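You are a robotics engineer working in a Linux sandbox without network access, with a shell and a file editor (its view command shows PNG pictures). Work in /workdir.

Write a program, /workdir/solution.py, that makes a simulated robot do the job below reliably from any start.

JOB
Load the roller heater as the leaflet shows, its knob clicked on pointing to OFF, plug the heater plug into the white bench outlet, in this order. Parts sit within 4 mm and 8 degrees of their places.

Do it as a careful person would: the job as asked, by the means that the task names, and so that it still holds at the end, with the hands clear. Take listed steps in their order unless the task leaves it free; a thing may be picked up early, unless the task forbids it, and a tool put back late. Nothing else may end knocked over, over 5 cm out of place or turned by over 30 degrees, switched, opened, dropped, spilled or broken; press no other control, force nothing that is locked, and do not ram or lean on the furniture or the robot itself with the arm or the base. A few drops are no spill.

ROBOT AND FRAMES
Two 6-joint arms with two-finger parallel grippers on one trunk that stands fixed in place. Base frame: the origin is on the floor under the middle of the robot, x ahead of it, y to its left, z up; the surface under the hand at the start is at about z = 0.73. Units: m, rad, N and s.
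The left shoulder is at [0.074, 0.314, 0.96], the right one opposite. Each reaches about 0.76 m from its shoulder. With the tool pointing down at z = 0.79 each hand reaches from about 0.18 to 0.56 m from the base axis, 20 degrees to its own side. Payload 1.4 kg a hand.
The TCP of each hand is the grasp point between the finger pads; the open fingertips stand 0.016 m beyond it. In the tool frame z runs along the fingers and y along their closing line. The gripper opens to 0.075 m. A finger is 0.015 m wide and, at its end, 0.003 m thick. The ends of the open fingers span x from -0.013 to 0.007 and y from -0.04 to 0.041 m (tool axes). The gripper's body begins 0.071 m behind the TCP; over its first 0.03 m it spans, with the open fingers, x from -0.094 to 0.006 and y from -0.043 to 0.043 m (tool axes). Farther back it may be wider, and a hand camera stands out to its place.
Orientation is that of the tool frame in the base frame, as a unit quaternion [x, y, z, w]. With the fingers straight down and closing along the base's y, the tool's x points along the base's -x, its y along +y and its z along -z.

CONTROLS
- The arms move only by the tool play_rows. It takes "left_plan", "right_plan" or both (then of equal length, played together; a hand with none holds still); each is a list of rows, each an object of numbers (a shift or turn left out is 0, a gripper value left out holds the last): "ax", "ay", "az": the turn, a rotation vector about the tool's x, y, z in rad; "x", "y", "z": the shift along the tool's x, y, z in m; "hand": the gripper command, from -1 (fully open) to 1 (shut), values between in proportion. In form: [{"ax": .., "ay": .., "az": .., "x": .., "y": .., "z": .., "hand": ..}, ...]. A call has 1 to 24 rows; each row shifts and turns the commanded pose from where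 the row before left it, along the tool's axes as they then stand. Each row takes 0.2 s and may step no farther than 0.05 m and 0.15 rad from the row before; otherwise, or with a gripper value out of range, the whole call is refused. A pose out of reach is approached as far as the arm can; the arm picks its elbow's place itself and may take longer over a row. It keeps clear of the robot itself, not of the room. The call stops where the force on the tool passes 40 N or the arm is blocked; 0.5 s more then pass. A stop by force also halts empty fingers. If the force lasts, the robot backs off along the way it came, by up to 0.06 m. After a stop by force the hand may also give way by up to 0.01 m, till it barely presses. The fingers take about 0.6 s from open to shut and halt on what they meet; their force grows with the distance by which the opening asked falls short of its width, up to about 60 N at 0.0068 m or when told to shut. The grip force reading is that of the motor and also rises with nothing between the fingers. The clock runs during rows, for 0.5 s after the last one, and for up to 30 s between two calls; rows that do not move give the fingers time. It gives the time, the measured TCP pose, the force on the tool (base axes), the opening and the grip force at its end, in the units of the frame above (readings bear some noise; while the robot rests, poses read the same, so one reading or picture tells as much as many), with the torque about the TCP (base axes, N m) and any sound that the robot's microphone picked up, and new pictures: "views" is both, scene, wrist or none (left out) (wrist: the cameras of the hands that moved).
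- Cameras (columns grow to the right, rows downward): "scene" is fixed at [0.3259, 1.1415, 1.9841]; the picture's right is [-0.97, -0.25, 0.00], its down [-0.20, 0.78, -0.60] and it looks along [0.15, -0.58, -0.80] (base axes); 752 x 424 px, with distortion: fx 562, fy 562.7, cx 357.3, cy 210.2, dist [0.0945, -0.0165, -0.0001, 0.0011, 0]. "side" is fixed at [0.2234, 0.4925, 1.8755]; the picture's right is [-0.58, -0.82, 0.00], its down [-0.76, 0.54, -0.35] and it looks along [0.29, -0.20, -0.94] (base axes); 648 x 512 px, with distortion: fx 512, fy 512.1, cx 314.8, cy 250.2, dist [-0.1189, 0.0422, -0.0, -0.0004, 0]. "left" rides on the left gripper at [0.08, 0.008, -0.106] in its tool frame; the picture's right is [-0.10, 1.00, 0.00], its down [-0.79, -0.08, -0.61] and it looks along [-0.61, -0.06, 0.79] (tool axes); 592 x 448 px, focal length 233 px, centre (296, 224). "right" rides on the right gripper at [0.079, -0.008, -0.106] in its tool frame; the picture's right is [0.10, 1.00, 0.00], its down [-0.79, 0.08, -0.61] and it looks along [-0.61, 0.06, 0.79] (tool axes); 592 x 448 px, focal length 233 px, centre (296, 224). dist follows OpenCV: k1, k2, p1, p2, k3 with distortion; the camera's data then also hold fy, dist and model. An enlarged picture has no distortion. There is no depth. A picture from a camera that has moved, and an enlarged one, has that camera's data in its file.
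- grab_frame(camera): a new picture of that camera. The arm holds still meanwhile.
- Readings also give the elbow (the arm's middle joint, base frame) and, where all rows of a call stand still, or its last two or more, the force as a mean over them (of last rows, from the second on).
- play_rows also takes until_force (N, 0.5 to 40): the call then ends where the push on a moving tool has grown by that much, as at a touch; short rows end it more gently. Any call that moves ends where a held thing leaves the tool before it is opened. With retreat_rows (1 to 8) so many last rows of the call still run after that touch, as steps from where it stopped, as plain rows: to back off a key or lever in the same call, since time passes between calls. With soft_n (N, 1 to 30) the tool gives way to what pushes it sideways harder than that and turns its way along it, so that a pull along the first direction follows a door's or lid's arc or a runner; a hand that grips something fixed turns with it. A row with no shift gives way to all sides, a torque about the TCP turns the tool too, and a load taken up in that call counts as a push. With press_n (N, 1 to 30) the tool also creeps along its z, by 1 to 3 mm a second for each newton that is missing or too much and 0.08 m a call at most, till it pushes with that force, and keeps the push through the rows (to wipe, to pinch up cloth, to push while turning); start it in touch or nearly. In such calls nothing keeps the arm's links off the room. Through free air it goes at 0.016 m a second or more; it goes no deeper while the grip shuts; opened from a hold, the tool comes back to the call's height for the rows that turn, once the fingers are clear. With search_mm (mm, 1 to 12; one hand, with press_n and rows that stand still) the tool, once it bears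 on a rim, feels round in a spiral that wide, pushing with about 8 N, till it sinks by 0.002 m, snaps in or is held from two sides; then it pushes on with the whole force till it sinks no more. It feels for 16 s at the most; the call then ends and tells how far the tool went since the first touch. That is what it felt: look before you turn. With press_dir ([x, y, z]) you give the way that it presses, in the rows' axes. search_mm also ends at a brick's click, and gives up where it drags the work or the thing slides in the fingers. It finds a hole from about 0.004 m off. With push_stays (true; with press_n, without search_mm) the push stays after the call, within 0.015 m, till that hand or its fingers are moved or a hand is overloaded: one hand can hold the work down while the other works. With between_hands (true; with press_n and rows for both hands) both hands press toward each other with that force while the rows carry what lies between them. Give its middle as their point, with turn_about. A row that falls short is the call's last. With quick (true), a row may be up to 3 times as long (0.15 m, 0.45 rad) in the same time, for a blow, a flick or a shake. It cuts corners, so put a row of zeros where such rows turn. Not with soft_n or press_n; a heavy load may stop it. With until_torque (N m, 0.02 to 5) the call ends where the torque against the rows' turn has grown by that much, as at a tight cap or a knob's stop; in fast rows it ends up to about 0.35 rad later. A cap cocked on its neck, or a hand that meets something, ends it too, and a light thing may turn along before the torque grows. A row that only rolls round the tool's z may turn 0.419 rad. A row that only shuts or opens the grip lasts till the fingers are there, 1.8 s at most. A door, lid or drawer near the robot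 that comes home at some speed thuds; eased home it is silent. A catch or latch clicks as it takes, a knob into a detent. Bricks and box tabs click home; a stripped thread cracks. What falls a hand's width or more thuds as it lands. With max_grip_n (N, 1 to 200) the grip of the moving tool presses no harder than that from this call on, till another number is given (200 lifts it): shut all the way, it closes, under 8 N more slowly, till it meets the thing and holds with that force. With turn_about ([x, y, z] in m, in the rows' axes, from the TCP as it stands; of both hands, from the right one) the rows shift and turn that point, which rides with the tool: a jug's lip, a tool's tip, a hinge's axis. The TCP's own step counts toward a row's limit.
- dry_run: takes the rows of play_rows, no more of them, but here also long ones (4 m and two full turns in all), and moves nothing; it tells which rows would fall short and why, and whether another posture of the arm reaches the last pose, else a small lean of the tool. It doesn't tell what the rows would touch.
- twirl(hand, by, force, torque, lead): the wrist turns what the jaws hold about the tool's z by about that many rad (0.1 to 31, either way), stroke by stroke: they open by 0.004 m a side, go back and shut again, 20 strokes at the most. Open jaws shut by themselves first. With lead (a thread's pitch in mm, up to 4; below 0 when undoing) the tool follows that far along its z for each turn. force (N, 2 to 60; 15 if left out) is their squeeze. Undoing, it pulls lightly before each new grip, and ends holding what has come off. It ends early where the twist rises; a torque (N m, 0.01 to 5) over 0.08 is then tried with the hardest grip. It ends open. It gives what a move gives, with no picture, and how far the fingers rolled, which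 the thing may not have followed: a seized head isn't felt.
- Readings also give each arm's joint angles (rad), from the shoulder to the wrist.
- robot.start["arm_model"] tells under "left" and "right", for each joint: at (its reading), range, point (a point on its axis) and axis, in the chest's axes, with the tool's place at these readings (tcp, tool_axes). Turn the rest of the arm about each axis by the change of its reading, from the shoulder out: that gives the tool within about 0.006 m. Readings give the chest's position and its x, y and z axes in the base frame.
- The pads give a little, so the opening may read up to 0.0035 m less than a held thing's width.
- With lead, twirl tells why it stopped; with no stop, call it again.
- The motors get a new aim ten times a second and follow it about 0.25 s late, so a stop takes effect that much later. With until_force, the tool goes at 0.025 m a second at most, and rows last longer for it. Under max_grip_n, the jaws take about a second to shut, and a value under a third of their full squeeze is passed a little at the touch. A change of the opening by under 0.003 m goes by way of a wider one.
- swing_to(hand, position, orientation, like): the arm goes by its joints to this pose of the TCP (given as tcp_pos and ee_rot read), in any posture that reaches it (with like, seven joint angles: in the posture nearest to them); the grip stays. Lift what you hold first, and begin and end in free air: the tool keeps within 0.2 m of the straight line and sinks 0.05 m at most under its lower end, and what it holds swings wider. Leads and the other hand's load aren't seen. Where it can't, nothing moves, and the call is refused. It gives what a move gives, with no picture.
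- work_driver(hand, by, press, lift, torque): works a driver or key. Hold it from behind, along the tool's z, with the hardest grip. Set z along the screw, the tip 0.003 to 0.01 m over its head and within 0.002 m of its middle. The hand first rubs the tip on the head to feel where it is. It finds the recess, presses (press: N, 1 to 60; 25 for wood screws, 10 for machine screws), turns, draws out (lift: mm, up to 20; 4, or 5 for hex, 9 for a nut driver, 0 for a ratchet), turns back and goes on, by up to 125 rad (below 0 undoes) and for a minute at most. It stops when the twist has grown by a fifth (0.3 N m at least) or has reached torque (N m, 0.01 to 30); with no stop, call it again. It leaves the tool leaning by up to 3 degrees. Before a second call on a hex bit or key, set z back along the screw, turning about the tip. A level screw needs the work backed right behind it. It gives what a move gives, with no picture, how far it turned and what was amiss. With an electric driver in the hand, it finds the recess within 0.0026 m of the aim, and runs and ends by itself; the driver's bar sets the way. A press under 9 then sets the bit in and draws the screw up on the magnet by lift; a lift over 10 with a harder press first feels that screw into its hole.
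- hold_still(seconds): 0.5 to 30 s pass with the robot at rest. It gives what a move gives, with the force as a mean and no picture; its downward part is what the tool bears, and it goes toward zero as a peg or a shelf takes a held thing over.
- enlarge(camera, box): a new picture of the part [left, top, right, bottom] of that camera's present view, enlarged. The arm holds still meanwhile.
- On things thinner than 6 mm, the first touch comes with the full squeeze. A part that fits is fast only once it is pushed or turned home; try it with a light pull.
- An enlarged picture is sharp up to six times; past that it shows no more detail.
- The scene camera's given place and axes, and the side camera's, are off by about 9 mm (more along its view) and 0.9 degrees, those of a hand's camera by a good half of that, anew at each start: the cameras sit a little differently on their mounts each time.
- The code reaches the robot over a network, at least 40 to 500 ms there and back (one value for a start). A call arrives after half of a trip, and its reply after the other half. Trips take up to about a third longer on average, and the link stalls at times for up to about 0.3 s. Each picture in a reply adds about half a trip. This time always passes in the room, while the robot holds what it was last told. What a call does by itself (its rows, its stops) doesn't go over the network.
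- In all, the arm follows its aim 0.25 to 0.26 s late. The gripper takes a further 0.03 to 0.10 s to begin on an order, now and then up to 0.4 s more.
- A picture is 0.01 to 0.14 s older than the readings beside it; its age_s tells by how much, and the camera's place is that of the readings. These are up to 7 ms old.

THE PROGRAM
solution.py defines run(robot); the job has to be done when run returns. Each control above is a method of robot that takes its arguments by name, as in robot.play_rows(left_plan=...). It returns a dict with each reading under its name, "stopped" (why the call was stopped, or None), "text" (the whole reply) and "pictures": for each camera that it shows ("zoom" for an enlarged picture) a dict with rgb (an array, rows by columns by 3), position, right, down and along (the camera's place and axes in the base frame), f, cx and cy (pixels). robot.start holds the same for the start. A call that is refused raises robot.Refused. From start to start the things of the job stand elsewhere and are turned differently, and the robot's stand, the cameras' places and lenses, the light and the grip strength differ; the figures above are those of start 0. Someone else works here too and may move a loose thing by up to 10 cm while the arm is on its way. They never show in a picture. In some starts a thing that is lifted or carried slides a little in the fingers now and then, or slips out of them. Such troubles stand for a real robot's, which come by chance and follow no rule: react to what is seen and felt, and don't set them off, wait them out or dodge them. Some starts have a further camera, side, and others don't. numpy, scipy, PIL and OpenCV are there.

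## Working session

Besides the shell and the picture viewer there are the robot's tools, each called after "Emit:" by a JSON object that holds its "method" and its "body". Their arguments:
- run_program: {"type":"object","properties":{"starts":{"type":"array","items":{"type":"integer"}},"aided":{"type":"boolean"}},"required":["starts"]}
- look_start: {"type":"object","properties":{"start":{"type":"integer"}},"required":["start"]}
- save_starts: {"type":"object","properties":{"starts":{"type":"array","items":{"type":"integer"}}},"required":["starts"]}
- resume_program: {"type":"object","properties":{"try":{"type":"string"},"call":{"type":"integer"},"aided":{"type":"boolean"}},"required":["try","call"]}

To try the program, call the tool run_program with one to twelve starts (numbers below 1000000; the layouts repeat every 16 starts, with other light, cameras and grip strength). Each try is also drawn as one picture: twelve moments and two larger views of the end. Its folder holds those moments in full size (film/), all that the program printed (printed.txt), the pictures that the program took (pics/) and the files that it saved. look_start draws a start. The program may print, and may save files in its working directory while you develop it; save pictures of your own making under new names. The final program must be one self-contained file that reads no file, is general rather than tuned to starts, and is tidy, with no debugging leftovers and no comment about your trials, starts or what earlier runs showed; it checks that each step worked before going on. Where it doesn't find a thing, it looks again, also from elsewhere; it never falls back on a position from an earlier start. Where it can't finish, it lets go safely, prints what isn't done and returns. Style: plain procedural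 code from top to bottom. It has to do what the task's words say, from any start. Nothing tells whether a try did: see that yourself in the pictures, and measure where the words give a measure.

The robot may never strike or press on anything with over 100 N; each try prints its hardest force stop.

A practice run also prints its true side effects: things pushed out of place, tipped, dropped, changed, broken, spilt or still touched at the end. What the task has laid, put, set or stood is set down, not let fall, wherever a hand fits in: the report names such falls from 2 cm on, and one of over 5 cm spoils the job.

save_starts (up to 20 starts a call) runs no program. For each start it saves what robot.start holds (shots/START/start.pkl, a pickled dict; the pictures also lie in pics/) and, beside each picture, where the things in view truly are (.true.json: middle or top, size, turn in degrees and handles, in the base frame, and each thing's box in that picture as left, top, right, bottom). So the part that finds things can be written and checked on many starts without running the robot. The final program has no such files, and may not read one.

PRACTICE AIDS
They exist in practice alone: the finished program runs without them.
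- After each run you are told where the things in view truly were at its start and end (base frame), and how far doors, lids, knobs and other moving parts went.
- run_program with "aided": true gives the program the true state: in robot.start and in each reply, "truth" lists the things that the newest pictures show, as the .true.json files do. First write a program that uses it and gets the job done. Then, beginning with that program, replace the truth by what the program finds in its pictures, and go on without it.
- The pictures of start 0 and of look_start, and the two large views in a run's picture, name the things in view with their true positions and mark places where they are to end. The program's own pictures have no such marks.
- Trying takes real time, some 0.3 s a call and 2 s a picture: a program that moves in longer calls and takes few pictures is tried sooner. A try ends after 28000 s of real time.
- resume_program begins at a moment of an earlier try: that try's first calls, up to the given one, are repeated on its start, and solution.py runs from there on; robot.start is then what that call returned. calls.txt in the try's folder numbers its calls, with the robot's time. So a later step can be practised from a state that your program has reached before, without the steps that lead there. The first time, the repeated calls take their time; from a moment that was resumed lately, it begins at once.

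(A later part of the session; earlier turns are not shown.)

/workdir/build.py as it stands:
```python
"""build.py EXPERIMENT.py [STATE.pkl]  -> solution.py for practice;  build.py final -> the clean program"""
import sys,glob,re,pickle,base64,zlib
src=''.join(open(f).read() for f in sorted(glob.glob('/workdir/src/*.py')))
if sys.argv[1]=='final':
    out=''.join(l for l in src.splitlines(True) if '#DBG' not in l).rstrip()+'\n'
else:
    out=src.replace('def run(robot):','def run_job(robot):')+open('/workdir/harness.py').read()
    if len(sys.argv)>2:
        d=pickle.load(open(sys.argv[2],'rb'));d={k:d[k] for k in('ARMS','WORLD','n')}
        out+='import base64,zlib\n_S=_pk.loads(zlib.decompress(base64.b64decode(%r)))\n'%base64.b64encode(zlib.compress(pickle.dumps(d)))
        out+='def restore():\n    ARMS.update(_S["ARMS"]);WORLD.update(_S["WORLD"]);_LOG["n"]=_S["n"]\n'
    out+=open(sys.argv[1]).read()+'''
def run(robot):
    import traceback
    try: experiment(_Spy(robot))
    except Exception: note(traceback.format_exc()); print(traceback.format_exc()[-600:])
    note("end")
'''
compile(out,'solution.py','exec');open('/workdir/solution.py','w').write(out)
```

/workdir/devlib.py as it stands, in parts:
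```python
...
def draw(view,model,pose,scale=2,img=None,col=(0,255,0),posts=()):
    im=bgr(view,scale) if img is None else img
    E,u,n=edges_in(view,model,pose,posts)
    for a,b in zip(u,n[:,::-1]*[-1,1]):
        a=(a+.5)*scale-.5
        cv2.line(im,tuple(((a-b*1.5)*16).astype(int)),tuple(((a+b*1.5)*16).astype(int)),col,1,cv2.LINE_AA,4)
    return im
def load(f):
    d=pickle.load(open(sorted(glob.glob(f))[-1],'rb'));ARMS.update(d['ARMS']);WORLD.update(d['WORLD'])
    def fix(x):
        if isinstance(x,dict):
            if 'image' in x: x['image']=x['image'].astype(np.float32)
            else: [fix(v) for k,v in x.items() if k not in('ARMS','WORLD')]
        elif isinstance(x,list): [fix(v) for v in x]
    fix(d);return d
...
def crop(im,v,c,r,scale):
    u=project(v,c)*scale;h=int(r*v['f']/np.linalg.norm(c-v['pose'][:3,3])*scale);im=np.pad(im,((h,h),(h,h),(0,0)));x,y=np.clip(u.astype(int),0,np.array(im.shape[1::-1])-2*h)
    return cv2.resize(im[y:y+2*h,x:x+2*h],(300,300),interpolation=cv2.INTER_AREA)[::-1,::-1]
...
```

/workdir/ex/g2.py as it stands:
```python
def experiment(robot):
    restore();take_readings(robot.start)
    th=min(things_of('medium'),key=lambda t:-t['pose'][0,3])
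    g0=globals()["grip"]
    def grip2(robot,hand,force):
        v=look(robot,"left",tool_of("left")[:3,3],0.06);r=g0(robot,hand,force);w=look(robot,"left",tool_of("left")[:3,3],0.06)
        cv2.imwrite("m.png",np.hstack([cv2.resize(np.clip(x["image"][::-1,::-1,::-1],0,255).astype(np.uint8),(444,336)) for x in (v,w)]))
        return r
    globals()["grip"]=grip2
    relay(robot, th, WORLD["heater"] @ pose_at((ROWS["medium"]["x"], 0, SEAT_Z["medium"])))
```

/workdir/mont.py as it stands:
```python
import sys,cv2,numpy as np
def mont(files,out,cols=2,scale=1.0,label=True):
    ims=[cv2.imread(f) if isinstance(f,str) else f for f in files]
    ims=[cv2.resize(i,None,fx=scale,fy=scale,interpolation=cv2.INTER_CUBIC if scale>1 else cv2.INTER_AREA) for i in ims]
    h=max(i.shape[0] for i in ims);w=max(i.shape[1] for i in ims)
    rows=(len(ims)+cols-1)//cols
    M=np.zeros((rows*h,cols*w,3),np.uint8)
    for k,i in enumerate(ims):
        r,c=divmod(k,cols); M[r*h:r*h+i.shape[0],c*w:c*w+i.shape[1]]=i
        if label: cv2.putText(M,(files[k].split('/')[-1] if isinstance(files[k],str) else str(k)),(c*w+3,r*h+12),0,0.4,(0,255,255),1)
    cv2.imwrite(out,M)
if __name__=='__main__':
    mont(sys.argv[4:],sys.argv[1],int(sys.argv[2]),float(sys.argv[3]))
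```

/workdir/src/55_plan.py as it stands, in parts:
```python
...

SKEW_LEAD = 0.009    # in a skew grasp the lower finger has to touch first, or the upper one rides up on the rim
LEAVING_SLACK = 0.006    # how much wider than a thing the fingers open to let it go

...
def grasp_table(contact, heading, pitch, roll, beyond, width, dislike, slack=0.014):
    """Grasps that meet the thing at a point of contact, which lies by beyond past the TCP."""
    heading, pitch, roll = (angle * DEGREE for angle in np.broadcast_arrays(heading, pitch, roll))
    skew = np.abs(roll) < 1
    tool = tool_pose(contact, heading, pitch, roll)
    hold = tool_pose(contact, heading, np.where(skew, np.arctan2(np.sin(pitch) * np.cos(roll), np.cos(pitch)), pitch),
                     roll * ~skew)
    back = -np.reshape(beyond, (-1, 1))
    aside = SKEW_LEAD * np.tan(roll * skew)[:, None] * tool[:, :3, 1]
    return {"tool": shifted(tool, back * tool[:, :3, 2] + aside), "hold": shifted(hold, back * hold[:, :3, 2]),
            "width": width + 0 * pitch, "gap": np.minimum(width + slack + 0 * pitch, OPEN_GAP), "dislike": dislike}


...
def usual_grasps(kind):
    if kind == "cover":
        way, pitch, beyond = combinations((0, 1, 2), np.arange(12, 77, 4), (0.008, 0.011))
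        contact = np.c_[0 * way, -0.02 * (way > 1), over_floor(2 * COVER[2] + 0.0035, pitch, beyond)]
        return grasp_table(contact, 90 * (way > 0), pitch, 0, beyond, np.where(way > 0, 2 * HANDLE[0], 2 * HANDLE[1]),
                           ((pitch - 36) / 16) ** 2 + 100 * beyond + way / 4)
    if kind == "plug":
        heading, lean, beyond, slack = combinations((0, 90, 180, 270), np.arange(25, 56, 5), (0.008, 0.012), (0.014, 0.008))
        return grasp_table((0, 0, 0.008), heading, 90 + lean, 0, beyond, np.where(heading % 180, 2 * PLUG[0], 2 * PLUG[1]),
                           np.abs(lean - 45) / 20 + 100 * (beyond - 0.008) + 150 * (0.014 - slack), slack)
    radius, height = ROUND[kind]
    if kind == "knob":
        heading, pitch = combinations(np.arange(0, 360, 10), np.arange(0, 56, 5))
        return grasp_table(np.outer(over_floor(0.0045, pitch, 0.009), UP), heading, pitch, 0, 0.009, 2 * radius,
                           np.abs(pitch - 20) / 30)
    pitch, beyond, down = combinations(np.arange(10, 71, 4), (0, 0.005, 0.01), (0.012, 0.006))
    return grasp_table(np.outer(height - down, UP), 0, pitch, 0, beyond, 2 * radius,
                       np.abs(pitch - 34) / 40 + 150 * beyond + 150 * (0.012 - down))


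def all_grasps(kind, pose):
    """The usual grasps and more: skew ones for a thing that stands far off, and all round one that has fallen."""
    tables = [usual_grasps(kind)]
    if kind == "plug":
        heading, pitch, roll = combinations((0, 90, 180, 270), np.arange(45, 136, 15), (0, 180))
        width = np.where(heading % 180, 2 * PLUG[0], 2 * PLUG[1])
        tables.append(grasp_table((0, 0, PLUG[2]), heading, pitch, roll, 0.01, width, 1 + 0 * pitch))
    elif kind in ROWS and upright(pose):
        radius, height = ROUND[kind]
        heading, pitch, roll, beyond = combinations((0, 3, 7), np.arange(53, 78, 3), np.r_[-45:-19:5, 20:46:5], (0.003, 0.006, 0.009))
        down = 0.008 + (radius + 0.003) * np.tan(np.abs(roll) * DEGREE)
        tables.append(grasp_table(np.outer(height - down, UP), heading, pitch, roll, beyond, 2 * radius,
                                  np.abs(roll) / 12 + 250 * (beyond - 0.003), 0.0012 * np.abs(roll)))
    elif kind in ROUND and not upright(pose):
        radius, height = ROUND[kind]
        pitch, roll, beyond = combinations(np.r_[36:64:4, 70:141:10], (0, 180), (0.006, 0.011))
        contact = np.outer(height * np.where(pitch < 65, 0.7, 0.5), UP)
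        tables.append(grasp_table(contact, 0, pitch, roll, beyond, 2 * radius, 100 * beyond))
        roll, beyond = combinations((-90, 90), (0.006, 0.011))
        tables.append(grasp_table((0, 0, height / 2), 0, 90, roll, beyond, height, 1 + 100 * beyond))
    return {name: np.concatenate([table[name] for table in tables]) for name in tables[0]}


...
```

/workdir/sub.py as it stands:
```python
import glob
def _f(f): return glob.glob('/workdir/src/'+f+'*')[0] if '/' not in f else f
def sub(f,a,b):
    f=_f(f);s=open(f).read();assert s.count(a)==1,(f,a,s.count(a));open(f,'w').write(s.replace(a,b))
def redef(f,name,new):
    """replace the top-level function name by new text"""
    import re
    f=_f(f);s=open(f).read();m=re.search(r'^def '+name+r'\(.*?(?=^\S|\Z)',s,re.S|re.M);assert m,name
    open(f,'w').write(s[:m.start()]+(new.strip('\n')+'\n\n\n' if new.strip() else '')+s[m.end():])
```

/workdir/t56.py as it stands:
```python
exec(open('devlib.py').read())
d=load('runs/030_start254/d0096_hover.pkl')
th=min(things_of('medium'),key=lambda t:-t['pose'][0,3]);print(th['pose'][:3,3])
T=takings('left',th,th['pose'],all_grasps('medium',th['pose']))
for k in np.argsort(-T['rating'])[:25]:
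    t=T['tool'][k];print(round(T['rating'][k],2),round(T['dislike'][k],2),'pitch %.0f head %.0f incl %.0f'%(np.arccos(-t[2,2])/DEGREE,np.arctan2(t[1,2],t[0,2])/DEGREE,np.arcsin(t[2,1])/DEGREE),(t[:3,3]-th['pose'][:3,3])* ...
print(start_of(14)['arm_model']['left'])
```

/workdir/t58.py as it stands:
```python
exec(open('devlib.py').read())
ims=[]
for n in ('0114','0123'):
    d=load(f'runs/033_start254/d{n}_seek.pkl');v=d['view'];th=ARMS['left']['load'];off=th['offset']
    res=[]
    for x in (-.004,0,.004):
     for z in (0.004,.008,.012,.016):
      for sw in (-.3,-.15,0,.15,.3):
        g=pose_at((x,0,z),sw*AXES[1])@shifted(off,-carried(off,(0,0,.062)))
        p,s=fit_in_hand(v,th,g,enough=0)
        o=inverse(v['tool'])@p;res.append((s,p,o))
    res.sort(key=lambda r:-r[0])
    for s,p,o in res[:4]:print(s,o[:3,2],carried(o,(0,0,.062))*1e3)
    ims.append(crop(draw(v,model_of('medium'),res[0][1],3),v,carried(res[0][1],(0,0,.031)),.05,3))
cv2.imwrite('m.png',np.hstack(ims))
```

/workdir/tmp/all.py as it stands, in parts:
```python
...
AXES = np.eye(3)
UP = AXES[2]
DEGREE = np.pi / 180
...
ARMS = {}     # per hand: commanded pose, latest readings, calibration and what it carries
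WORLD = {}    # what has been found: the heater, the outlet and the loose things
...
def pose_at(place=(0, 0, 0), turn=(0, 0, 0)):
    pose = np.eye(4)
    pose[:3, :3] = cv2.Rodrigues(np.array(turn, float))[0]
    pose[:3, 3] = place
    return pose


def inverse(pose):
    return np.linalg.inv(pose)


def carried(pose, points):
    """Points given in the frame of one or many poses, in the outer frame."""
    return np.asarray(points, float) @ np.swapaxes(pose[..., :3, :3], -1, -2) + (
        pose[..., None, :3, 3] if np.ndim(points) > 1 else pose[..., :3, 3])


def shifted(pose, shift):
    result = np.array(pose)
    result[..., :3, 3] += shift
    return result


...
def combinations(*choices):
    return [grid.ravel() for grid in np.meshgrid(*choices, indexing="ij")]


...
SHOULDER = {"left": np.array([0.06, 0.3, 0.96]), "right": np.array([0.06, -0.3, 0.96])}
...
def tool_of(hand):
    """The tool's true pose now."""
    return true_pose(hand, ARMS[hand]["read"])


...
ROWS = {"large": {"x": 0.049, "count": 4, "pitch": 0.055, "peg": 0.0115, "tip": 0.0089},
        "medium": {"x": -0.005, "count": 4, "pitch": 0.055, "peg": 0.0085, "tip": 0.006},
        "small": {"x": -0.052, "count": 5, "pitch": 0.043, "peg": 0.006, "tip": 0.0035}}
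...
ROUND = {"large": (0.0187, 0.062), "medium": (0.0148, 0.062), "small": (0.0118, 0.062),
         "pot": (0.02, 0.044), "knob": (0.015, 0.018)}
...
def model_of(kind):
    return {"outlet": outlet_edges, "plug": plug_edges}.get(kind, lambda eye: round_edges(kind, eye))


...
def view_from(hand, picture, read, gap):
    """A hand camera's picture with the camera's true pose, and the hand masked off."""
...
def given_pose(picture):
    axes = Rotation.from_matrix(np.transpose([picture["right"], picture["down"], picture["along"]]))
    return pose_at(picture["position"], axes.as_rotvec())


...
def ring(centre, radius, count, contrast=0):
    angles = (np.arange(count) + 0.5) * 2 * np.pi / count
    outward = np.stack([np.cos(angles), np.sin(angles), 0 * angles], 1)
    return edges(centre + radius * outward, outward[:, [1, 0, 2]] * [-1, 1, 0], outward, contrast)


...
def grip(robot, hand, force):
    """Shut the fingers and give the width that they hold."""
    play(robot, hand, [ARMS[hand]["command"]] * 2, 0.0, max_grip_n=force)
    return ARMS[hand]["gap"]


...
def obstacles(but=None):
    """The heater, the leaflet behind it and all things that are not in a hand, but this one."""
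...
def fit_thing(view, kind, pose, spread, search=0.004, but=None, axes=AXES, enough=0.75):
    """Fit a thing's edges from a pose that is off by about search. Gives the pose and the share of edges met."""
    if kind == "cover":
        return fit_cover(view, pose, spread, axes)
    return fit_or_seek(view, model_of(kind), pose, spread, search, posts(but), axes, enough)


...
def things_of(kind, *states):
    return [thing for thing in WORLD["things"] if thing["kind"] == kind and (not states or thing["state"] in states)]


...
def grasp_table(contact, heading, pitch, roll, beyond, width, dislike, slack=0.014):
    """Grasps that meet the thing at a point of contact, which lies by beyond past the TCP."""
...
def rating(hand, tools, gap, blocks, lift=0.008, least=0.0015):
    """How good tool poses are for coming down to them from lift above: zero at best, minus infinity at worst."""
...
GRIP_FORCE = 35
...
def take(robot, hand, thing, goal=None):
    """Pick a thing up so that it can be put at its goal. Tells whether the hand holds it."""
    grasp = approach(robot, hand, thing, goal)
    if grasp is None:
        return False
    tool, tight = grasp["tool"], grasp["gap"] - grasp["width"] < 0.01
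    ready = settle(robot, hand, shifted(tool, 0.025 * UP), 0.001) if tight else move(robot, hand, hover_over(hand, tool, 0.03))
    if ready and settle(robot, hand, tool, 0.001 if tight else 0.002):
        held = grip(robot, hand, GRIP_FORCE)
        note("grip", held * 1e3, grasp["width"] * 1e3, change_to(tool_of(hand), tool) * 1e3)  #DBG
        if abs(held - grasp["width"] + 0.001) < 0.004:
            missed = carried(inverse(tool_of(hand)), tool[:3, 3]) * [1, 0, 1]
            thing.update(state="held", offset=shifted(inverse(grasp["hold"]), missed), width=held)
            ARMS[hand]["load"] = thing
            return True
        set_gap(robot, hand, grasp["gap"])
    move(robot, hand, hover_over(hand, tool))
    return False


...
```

View /workdir/m.png

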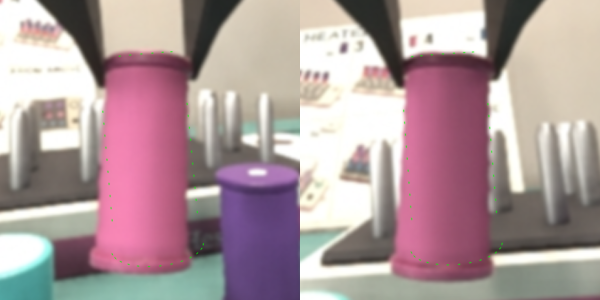

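```bash
cd /workdir; sed -i 's/for sw in (-.3,-.15,0,.15,.3):/for sw in (-.9,-.75,-.6,-.45,-.3,.3,.45,.6):/; s/for x in (-.004,0,.004)/for x in (-.008,-.004,0,.004)/; s/(0.004,.008,.012,.016)/(0,0.004,.008,.012,.016,.02)/' t58.py; python t58.py
```

```text
0.5526315789473685 [-0.994  0.012  0.113] [ 2.811  1.94  -3.841]
0.475 [-0.996  0.001  0.094] [ 2.352  0.58  -0.929]
0.47368421052631576 [-1.     0.004 -0.02 ] [-4.638  0.909  2.03 ]
0.47368421052631576 [-0.992  0.013  0.129] [ 2.758  1.979 -3.171]
0.5384615384615384 [-1.    -0.003  0.016] [-2.477  0.916  2.671]
0.5272727272727272 [-0.252  0.009 -0.968] [ 2.046 -0.719 14.985]
0.5178571428571429 [-0.339  0.003 -0.941] [-0.525 -0.954 16.534]
0.509090909090909 [-0.375  0.001 -0.927] [-1.942 -1.156 18.363]
```

View /workdir/m.png

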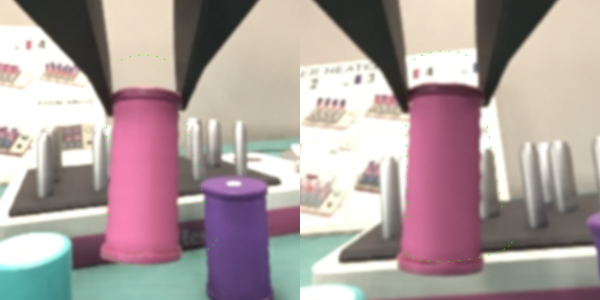

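```bash
cd /workdir; cat > t58.py <<'E'
exec(open('devlib.py').read())
ims=[]
for n in ('0114','0123'):
    d=load(f'runs/033_start254/d{n}_seek.pkl');v=d['view'];th=ARMS['left']['load'];off=th['offset']
    res=[]
    for x in (-.004,0,.004):
     for z in (.006,.012):
      for sw in (-.3,0,.3):
       for ti in (-.1,0,.1):
        g=pose_at((x,0,z),sw*AXES[1]+ti*AXES[2])@shifted(off,-carried(off,(0,0,.062)))
        p,s=fit_thing(v,'medium',v['tool']@g,[.006,.006,.006,.2,.2,.2],.005,th,v['tool'][:3,:3],0)
        o=inverse(v['tool'])@p;res.append((s,p,o))
    res.sort(key=lambda r:-r[0])
    for s,p,o in res[:4]:print(s,o[:3,2],carried(o,(0,0,.062))*1e3,p[:3,2])
    ims.append(cv2.resize(crop(draw(v,model_of('medium'),res[0][1],2),v,carried(res[0][1],(0,0,.031)),.045,2),(500,500)))
cv2.imwrite('m.png',np.hstack(ims))
E
python t58.py
```

```text
0.9512195121951219 [-0.914 -0.113 -0.389] [ 0.921 -0.129  7.427] [ 0.158 -0.149  0.976]
0.9512195121951219 [-0.917 -0.114 -0.381] [ 0.886 -0.14   7.621] [ 0.166 -0.153  0.974]
0.9024390243902439 [-0.903 -0.111 -0.415] [ 1.074 -0.105  6.667] [ 0.134 -0.136  0.982]
0.7441860465116279 [-0.891 -0.111 -0.44 ] [4.501 0.301 8.658] [ 0.109 -0.124  0.986]
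0.8604651162790697 [-0.922 -0.113 -0.37 ] [-0.005 -0.375 13.281] [ 0.067 -0.117  0.991]
0.8536585365853658 [-0.915 -0.106 -0.39 ] [-3.004 -0.627 12.848] [ 0.047 -0.108  0.993]
0.7857142857142857 [-0.907 -0.105 -0.407] [0.978 0.19  7.177] [ 0.028 -0.106  0.994]
0.7857142857142857 [-0.912 -0.105 -0.396] [0.893 0.177 7.557] [ 0.04  -0.107  0.993]
```

View /workdir/m.png

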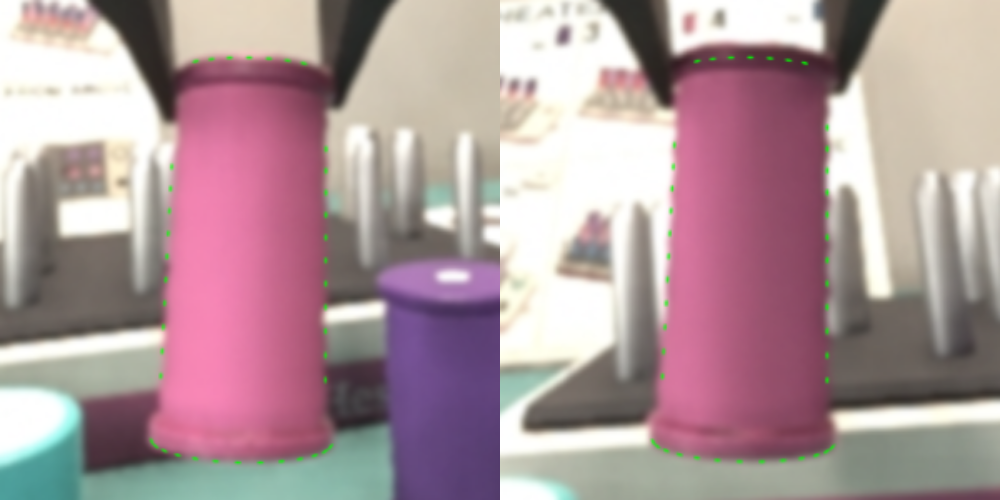

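```bash
cd /workdir; cat > t59.py <<'E'
exec(open('devlib.py').read())
VERB=False
SKEW_LEAD=0.003
def study():
    th=min([t for k in ROWS for t in things_of(k,'loose')],key=lambda t:-np.linalg.norm(t['pose'][:2,3]-SHOULDER['left'][:2])*(t['pose'][1,3]>0));print(th['kind'],th['pose'][:3,3],carried(inverse(WORLD['heater']),th['pose'][:3,3]))
    r,h=ROUND[th['kind']];B=obstacles(but=th)
    for rim in (0.0,0.003,0.006):
      for beyond in (0.009,0.011,0.013):
        res=[]
        for roll in (0,5,10,15,20,25,30,35,40):
            hd,p,ro=combinations(np.arange(-70,40,1.5),np.arange(50,78,1.),(roll,-roll))
            down=(rim+r*np.sin(roll*DEGREE))/np.cos(roll*DEGREE)
            T=grasp_table(th['pose'][:3,3]+(h-down)*UP,hd,p,ro,beyond,2*r,0*p)
            R=rating('left',T['tool'],min(.075,2*r+.008+.001*roll),B)
            if np.isfinite(R.max()):
                k=R.argmax();res.append('r%d(n%d %.1f h%d p%d)'%(ro[k],np.isfinite(R).sum(),R[k],hd[k],p[k]))
        print(rim,beyond,' '.join(res[:4]))
d=load('runs/030_start254/d0096_hover.pkl');study()
d=load('runs/029_start228/d*_world.pkl');study()
E
python t59.py
```

```text
medium [0.78  0.135 0.73 ] [ 0.2   -0.071  0.001]
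0.0 0.009 r35(n2 -6.6 h-43 p70) r40(n40 -4.0 h-41 p74)
0.0 0.011 r-40(n40 -4.0 h20 p72)
0.0 0.013 r30(n1 -6.9 h-41 p68) r35(n1 -5.4 h-38 p68) r-40(n60 -3.7 h20 p72)
0.003 0.009 r35(n2 -6.8 h-43 p70) r40(n28 -4.3 h-41 p73)
0.003 0.011 r40(n26 -4.6 h-43 p71)
0.003 0.013 r-40(n19 -4.5 h20 p71)
0.006 0.009 r35(n1 -7.2 h-43 p70) r40(n17 -4.7 h-41 p72)
0.006 0.011 r40(n18 -4.9 h-43 p71)
0.006 0.013 r40(n13 -5.6 h-38 p65)
medium [0.763 0.171 0.73 ] [ 0.19  -0.103  0.   ]
0.0 0.009 r0(n44 -3.4 h-2 p57) r-5(n28 -3.3 h-1 p57) r-10(n32 -3.3 h-4 p57) r-15(n29 -3.1 h-5 p56)
0.0 0.011 r0(n56 -2.6 h-2 p57) r-5(n52 -2.6 h-1 p57) r-10(n47 -2.5 h-4 p57) r-15(n65 -2.4 h-7 p56)
0.0 0.013 r0(n78 -2.0 h-2 p57) r-5(n74 -2.0 h-1 p57) r-10(n64 -1.9 h-4 p56) r-15(n83 -1.8 h-5 p56)
0.003 0.009 r0(n14 -4.7 h-2 p57) r-5(n12 -4.7 h-1 p57) r-10(n14 -4.4 h-4 p56) r-15(n12 -4.3 h-5 p56)
0.003 0.011 r0(n32 -3.7 h-2 p57) r-5(n31 -3.6 h-2 p56) r-10(n29 -3.3 h-4 p56) r-15(n24 -3.3 h-7 p56)
0.003 0.013 r0(n52 -2.8 h-2 p56) r-5(n50 -2.7 h-2 p56) r-10(n41 -2.5 h-4 p56) r-15(n55 -2.6 h-7 p56)
0.006 0.009 r0(n2 -6.7 h-4 p56) r-5(n1 -6.4 h-2 p56) r-15(n1 -5.8 h26 p68) r-20(n15 -3.2 h24 p67)
0.006 0.011 r0(n14 -4.9 h-2 p56) r-5(n8 -4.8 h-1 p56) r-10(n13 -4.8 h-4 p56) r-15(n10 -4.7 h-5 p55)
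0.006 0.013 r0(n28 -3.7 h-2 p56) r-5(n30 -3.6 h-1 p56) r-10(n20 -3.6 h-4 p55) r-15(n27 -3.5 h-7 p55)
```

```bash
cd /workdir; ls runs/033_start254/pics | head -20; cat > t60.py <<'E'
exec(open('devlib.py').read())
import sys
R=sys.argv[1]
d=load(f'runs/{R}/d*_hover.pkl')
from PIL import Image
fs=sorted(glob.glob(f'runs/{R}/pics/*zoom*.png')+glob.glob(f'runs/{R}/pics/*left*.png'),key=lambda f:int(f.split('/')[-1].split('_')[0]))
for f in fs[:4]:
    j=json.load(open(f[:-3]+'json'));print(f,{k:j[k] for k in j if k in('f','cx','cy','position')})
E
python t60.py 033_start254
```

```text
124_left.json
124_left.png
129_left.json
129_left.png
137_zoom.json
137_zoom.png
140_zoom.json
140_zoom.png
145_left.json
145_left.png
148_left.json
148_left.png
152_left.json
152_left.png
155_left.json
155_left.png
runs/033_start254/pics/124_left.png {'position': [0.7155, 0.2689, 0.8316], 'f': 233.1, 'cx': 296.0, 'cy': 224.0}
runs/033_start254/pics/129_left.png {'position': [0.679, 0.0511, 0.8099], 'f': 233.1, 'cx': 296.0, 'cy': 224.0}
runs/033_start254/pics/137_zoom.png {'position': [0.6788, 0.0484, 0.7553], 'f': 509.2, 'cx': 288.4, 'cy': 216.4}
runs/033_start254/pics/140_zoom.png {'position': [0.6814, 0.0464, 0.7634], 'f': 509.4, 'cx': 291.6, 'cy': 216.4}
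```

```bash
cd /workdir; cat > t60.py <<'E'
exec(open('devlib.py').read())
import sys
from PIL import Image
R=sys.argv[1]
d=load(f'runs/{R}/d*_hover.pkl');th=min(things_of('medium'),key=lambda t:-t['pose'][0,3])
f=sorted(glob.glob(f'runs/{R}/pics/*zoom*.png'),key=lambda f:int(f.split('/')[-1].split('_')[0]))[0]
j=json.load(open(f[:-3]+'json'));j['rgb']=np.array(Image.open(f).convert('RGB'))
read=given_pose(j)@inverse(ARMS['left']['mount']);v=view_from('left',j,read,0.075)
p,s=fit_thing(v,'medium',d['pose'],[.008,.008,.008,.03,.03,1e-4],.008,th)
o=inverse(v['tool'])@p
print(s,(p-d['pose'])[:3,3]*1e3,'axis',o[:3,2],'top',carried(o,(0,0,.062))*1e3)
rim=carried(o,ring((0,0,.062),.0148,72)[:,:3]);sg=np.sign(o[1,2]);print('rim contact',rim[(sg*rim[:,1]).argmax()]*1e3, 'foot',carried(o,(0,0,0))*1e3)
cv2.imwrite('m.png',draw(v,model_of('medium'),p,1)[::-1,::-1])
E
python t60.py 033_start254
```

```text
0.7346938775510204 [-0.28  -1.144 -1.762] axis [-0.66  -0.682 -0.314] top [-13.579  -6.454   3.475]
rim contact [ -4.744 -17.267   8.38 ] foot [27.355 35.836 22.966]
```

```bash
cd /workdir; sed -i 's/SKEW_LEAD=0.003/SKEW_LEAD=0.0/; s/for rim in (0.0,0.003,0.006)/for rim in (0.0,0.002,0.004,0.006)/; s/for beyond in (0.009,0.011,0.013)/for beyond in (0.003,0.006,0.009)/; s/(0,5,10,15,20,25,30,35,40)/(20,25,30,35,40,43,46,50,54)/; s/2\*r+.008+.001\*roll/2*r+.012+.0004*roll/' t59.py; python t59.py
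```

```text
medium [0.78  0.135 0.73 ] [ 0.2   -0.071  0.001]
0.0 0.003 r35(n9 -3.7 h-41 p73) r40(n34 -2.6 h-40 p73) r43(n62 -2.2 h-40 p73) r46(n86 -2.1 h-38 p72)
0.0 0.006 r30(n1 -6.0 h-44 p73) r35(n14 -3.3 h-43 p73) r40(n47 -2.3 h-41 p73) r43(n77 -2.0 h-41 p73)
0.0 0.009 r30(n1 -5.6 h-46 p73) r35(n16 -3.1 h-44 p73) r40(n59 -2.1 h-43 p73) r43(n103 -1.9 h-43 p73)
0.002 0.003 r35(n5 -4.4 h-41 p72) r40(n24 -2.9 h-40 p72) r43(n45 -2.5 h-40 p72) r46(n64 -2.3 h-38 p71)
0.002 0.006 r35(n6 -3.9 h-43 p72) r40(n36 -2.6 h-41 p72) r43(n58 -2.3 h-41 p72) r46(n78 -2.2 h-40 p71)
0.002 0.009 r35(n10 -3.5 h-44 p73) r40(n47 -2.4 h-43 p72) r43(n67 -2.2 h-43 p72) r46(n114 -2.1 h-41 p71)
0.004 0.003 r35(n2 -5.1 h-41 p72) r40(n16 -3.4 h-40 p72) r43(n32 -2.9 h-40 p71) r46(n40 -2.7 h-38 p70)
0.004 0.006 r35(n3 -4.4 h-43 p72) r40(n24 -3.0 h-41 p71) r43(n43 -2.6 h-41 p71) r46(n59 -2.5 h-40 p70)
0.004 0.009 r35(n6 -4.0 h-43 p72) r40(n34 -2.7 h-43 p72) r43(n53 -2.5 h-41 p71) r46(n80 -2.3 h-41 p70)
0.006 0.003 r35(n1 -6.4 h-41 p71) r40(n10 -3.9 h-40 p71) r43(n15 -3.4 h-40 p71) r46(n27 -3.1 h-38 p70)
0.006 0.006 r35(n1 -5.4 h-43 p71) r40(n15 -3.4 h-41 p71) r43(n31 -3.0 h-40 p70) r46(n44 -2.9 h-40 p70)
0.006 0.009 r35(n5 -4.5 h-43 p71) r40(n24 -3.1 h-43 p71) r43(n39 -2.8 h-41 p70) r46(n61 -2.7 h-41 p69)
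medium [0.763 0.171 0.73 ] [ 0.19  -0.103  0.   ]
0.0 0.003 r-20(n8 -3.8 h24 p68) r-25(n32 -2.2 h23 p67) r-30(n97 -1.4 h21 p67) r-35(n222 -1.0 h20 p66)
0.0 0.006 r-20(n26 -3.0 h26 p68) r-25(n59 -1.8 h24 p67) r-30(n146 -1.2 h21 p67) r-35(n280 -0.9 h20 p66)
0.0 0.009 r-20(n61 -2.3 h26 p68) r-25(n113 -1.4 h24 p68) r-30(n210 -1.0 h21 p67) r-35(n358 -0.8 h20 p66)
0.002 0.003 r-20(n4 -4.2 h24 p68) r-25(n20 -2.4 h23 p67) r-30(n74 -1.5 h21 p66) r-35(n171 -1.1 h20 p66)
0.002 0.006 r-20(n21 -3.4 h26 p68) r-25(n37 -2.0 h24 p67) r-30(n116 -1.3 h21 p66) r-35(n221 -1.0 h20 p65)
0.002 0.009 r-20(n37 -2.6 h26 p68) r-25(n78 -1.6 h24 p67) r-30(n166 -1.1 h21 p66) r-35(n299 -0.9 h20 p65)
0.004 0.003 r-20(n3 -4.8 h24 p67) r-25(n18 -2.7 h23 p66) r-30(n56 -1.7 h21 p65) r-35(n137 -1.3 h20 p65)
0.004 0.006 r-20(n8 -3.8 h24 p67) r-25(n29 -2.2 h23 p66) r-30(n77 -1.4 h21 p65) r-35(n168 -1.2 h20 p65)
0.004 0.009 r-20(n20 -3.0 h26 p67) r-25(n49 -1.8 h23 p66) r-30(n139 -1.2 h21 p65) r-35(n258 -1.0 h20 p65)
0.006 0.003 r-20(n1 -5.4 h24 p67) r-25(n10 -3.1 h23 p66) r-30(n40 -2.0 h21 p65) r-35(n107 -1.5 h20 p64)
0.006 0.006 r-20(n3 -4.2 h24 p67) r-25(n22 -2.5 h23 p66) r-30(n52 -1.6 h21 p65) r-35(n123 -1.3 h20 p64)
0.006 0.009 r-20(n18 -3.3 h24 p66) r-25(n47 -2.0 h23 p65) r-30(n110 -1.3 h21 p65) r-35(n204 -1.2 h20 p64)
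```

```bash
cd /workdir; python - <<'E'
from sub import *
sub('55','''SKEW_LEAD = 0.009    # in a skew grasp the lower finger has to touch first, or the upper one rides up on the rim
''','')
sub('55','''    aside = SKEW_LEAD * np.tan(roll * skew)[:, None] * tool[:, :3, 1]
''','')
sub('55','back * tool[:, :3, 2] + aside','back * tool[:, :3, 2]')
s=open('src/55_plan.py').read()
a=s.index('        radius, height = ROUND[kind]\n        heading, pitch, roll, beyond = combinations((0, 3, 7)');b=s.index('    elif kind in ROUND and not upright')
s=s[:a]+'        tables.append(skew_grasps(*ROUND[kind]))\n'+s[b:]
s=s.replace('def all_grasps(','''def skew_grasps(radius, height):
    """Grasps with the camera rolled aside. The upper pad meets the roller's rim, which stays there as the roller turns."""
    heading, pitch, roll, beyond, rim = combinations((0, 3, 7), np.arange(53, 78, 3), np.r_[-45:-19:5, 20:46:5],
                                                     (0.004, 0.008), (0.008, 0.005))
    down = (rim + radius * np.sin(np.abs(roll) * DEGREE)) / np.cos(roll * DEGREE)
    table = grasp_table(np.outer(height - down, UP), heading, pitch, roll, beyond, 2 * radius,
                        np.abs(roll) / 12 + 200 * (beyond - 0.004) + 200 * (0.008 - rim), 0.014 + 0.00045 * np.abs(roll))
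    return dict(table, hold=shifted(table["hold"], np.outer(down - rim, UP)))


def all_grasps(''')
open('src/55_plan.py','w').write(s)
sub('60','''        held = grip(robot, hand, GRIP_FORCE)
''','''        missed = carried(inverse(tool_of(hand)), tool[:3, 3]) * [1, 0, 1]
        held = grip(robot, hand, GRIP_FORCE)
''')
sub('60','''            missed = carried(inverse(tool_of(hand)), tool[:3, 3]) * [1, 0, 1]
            thing.update''','''            thing.update''')
E
sed -i '$d' t56.py; sed -i 's/\[:25\]/[:8]/' t56.py; time python t56.py | cut -c1-200;  python build.py ex/g2.py runs/030_start254/d0096_hover.pkl
```

```text
[0.78  0.135 0.73 ]
-7.42 4.35 pitch 71 head -40 incl 42 [-2.908  2.443 41.43 ] [-0.156  1.574  2.565 -0.182 -0.51   0.978]
-7.55 3.93 pitch 71 head -40 incl 37 [-2.908  2.444 44.355] [-0.153  1.579  2.599 -0.152 -0.513  0.892]
-7.91 4.35 pitch 71 head -37 incl 42 [-3.031  2.288 41.43 ] [-0.169  1.549  2.509 -0.225 -0.449  0.951]
-7.95 3.33 pitch 71 head -40 incl 37 [-2.907  2.443 40.439] [-0.153  1.594  2.614 -0.152 -0.513  0.892]
-7.95 4.73 pitch 71 head -43 incl 37 [-5.543  5.172 45.656] [-0.137  1.575  2.601 -0.131 -0.576  0.923]
-8.07 4.55 pitch 68 head -40 incl 41 [-5.692  4.779 38.88 ] [-0.157  1.57   2.595 -0.09  -0.498  1.006]
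-8.1 5.15 pitch 71 head -40 incl 42 [-5.805  4.875 42.731] [-0.153  1.537  2.494 -0.215 -0.513  0.979]
-8.11 4.35 pitch 68 head -40 incl 41 [-2.851  2.396 41.626] [-0.16   1.604  2.676 -0.043 -0.495  1.004]
real	0m2.523s
user	0m2.273s
sys	0m0.255s
```

Emit:
{"method": "resume_program", "body": {"try": "030_start254", "call": 96}}

```text
start 254: the program ran to its end; ended at 258 s after 20 calls; force stops 0; side effects: none; picture: runs/034_start254/film.png
truly, at the start (base frame, m): large heated roller middle [0.449, -0.087, 0.761], turned -82.0 degrees; large heated roller middle [0.399, 0.068, 0.761], turned -102.0 degrees; large heated roller middle [0.441, 0.253, 0.761], turned -166.0 degrees; large heated roller middle [0.481, -0.173, 0.761], turned -21.0 degrees; medium heated roller middle [0.388, -0.284, 0.761], turned 45.0 degrees; medium heated roller middle [0.363, -0.062, 0.761], turned 136.0 degrees; medium heated roller middle [0.32, -0.17, 0.761], turned -4.0 degrees; medium heated roller middle [0.781, 0.141, 0.761], turned 104.0 degrees; small heated roller middle [0.395, -0.209, 0.761], turned 153.0 degrees; small heated roller middle [0.495, 0.062, 0.761], turned -77.0 degrees; small heated roller middle [0.598, -0.291, 0.761], turned 57.0 degrees; small heated roller middle [0.388, -0.113, 0.761], turned -109.0 degrees; small heated roller middle [0.402, 0.164, 0.761], turned -126.0 degrees; roller pin pot middle [0.457, 0.365, 0.752], turned 82.0 degrees; clear roller cover middle [0.605, 0.566, 0.779], turned -127.0 degrees; heat knob middle [0.44, 0.474, 0.739], turned 53.0 degrees
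truly, at the end (base frame, m): large heated roller middle [0.449, -0.087, 0.761], turned -82.0 degrees; large heated roller middle [0.399, 0.068, 0.761], turned -102.0 degrees; large heated roller middle [0.441, 0.253, 0.761], turned -166.0 degrees; large heated roller middle [0.481, -0.173, 0.761], turned -21.0 degrees; medium heated roller middle [0.388, -0.284, 0.761], turned 45.0 degrees; medium heated roller middle [0.363, -0.062, 0.761], turned 136.0 degrees; medium heated roller middle [0.32, -0.17, 0.761], turned -4.0 degrees; medium heated roller middle [0.399, 0.307, 0.761], turned 103.0 degrees; small heated roller middle [0.395, -0.209, 0.761], turned 153.0 degrees; small heated roller middle [0.495, 0.062, 0.761], turned -77.0 degrees; small heated roller middle [0.598, -0.291, 0.761], turned 57.0 degrees; small heated roller middle [0.388, -0.113, 0.761], turned -109.0 degrees; small heated roller middle [0.402, 0.164, 0.761], turned -126.0 degrees; roller pin pot middle [0.457, 0.365, 0.752], turned 82.0 degrees; clear roller cover middle [0.605, 0.566, 0.779], turned -127.0 degrees; heat knob middle [0.44, 0.474, 0.739], turned 53.0 degrees
```

```bash
cd /workdir; cat runs/034_start254/log.txt | cut -c1-200; python t60.py 034_start254
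```

```text
   0.0 #96 c3 relay -8.0313 left (array([0.4 , 0.3 , 0.73]), array([-0., -0.,  1.]))
   0.0 #96 c5 approach left medium [780.3  134.83 730.  ] -8.0313 71.0217
 222.0 #99 c6 hover 0.7742 [-0.59 -0.53 -0.71]
 226.7 #101 c6 settle left 0 [-2.31 -0.21 -4.75 -0.83  3.87  1.34]
 228.7 #102 c6 settle left 1 [ 0.06 -0.89 -0.23 -2.07  7.4   0.25]
 234.8 #107 c6 grip 28.1 29.6 [  2.82   0.61   7.83  -4.57 -25.98   3.1 ]
 234.8 #107 c6 tool_for -0.6179
 248.4 #111 c7 load 0.75 [-3.21  0.7  -1.72 -1.73 12.9   3.65] 28.0
 248.4 #111 c7 tool_for -0.8542
 253.3 #113 c7 settle left 0 [ 0.25 -0.26  0.99 -4.84 -3.77 -2.3 ]
 255.1 #114 c7 set down [  3.39   0.26   3.01   1.12 -17.7   -4.79] [-0.2 -0.7  2.9]
 258.1 #116 c7 end
0.66 [-0.147 -1.602 -0.836] axis [-0.664  0.676 -0.32 ] top [-14.315  13.691  -0.225]
rim contact [-5.242 24.593  4.001] foot [ 26.824 -28.239  19.613]
```

View /workdir/runs/034_start254/m.png

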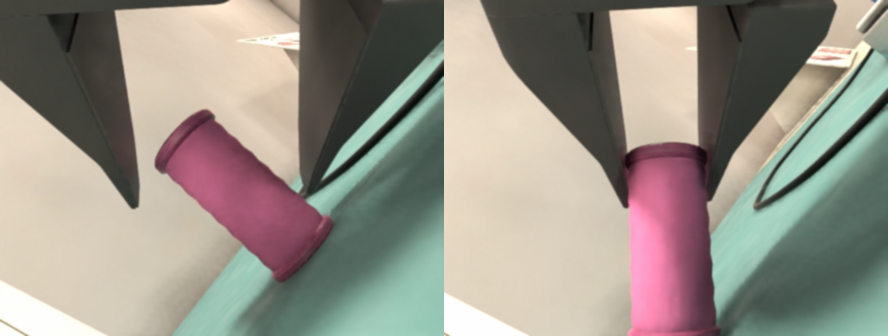

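```bash
cd /workdir; cp -r src old/src_c6; cat ex/full.py; python build.py ex/full.py
```

```text
def experiment(robot):
    run_job(robot)
```

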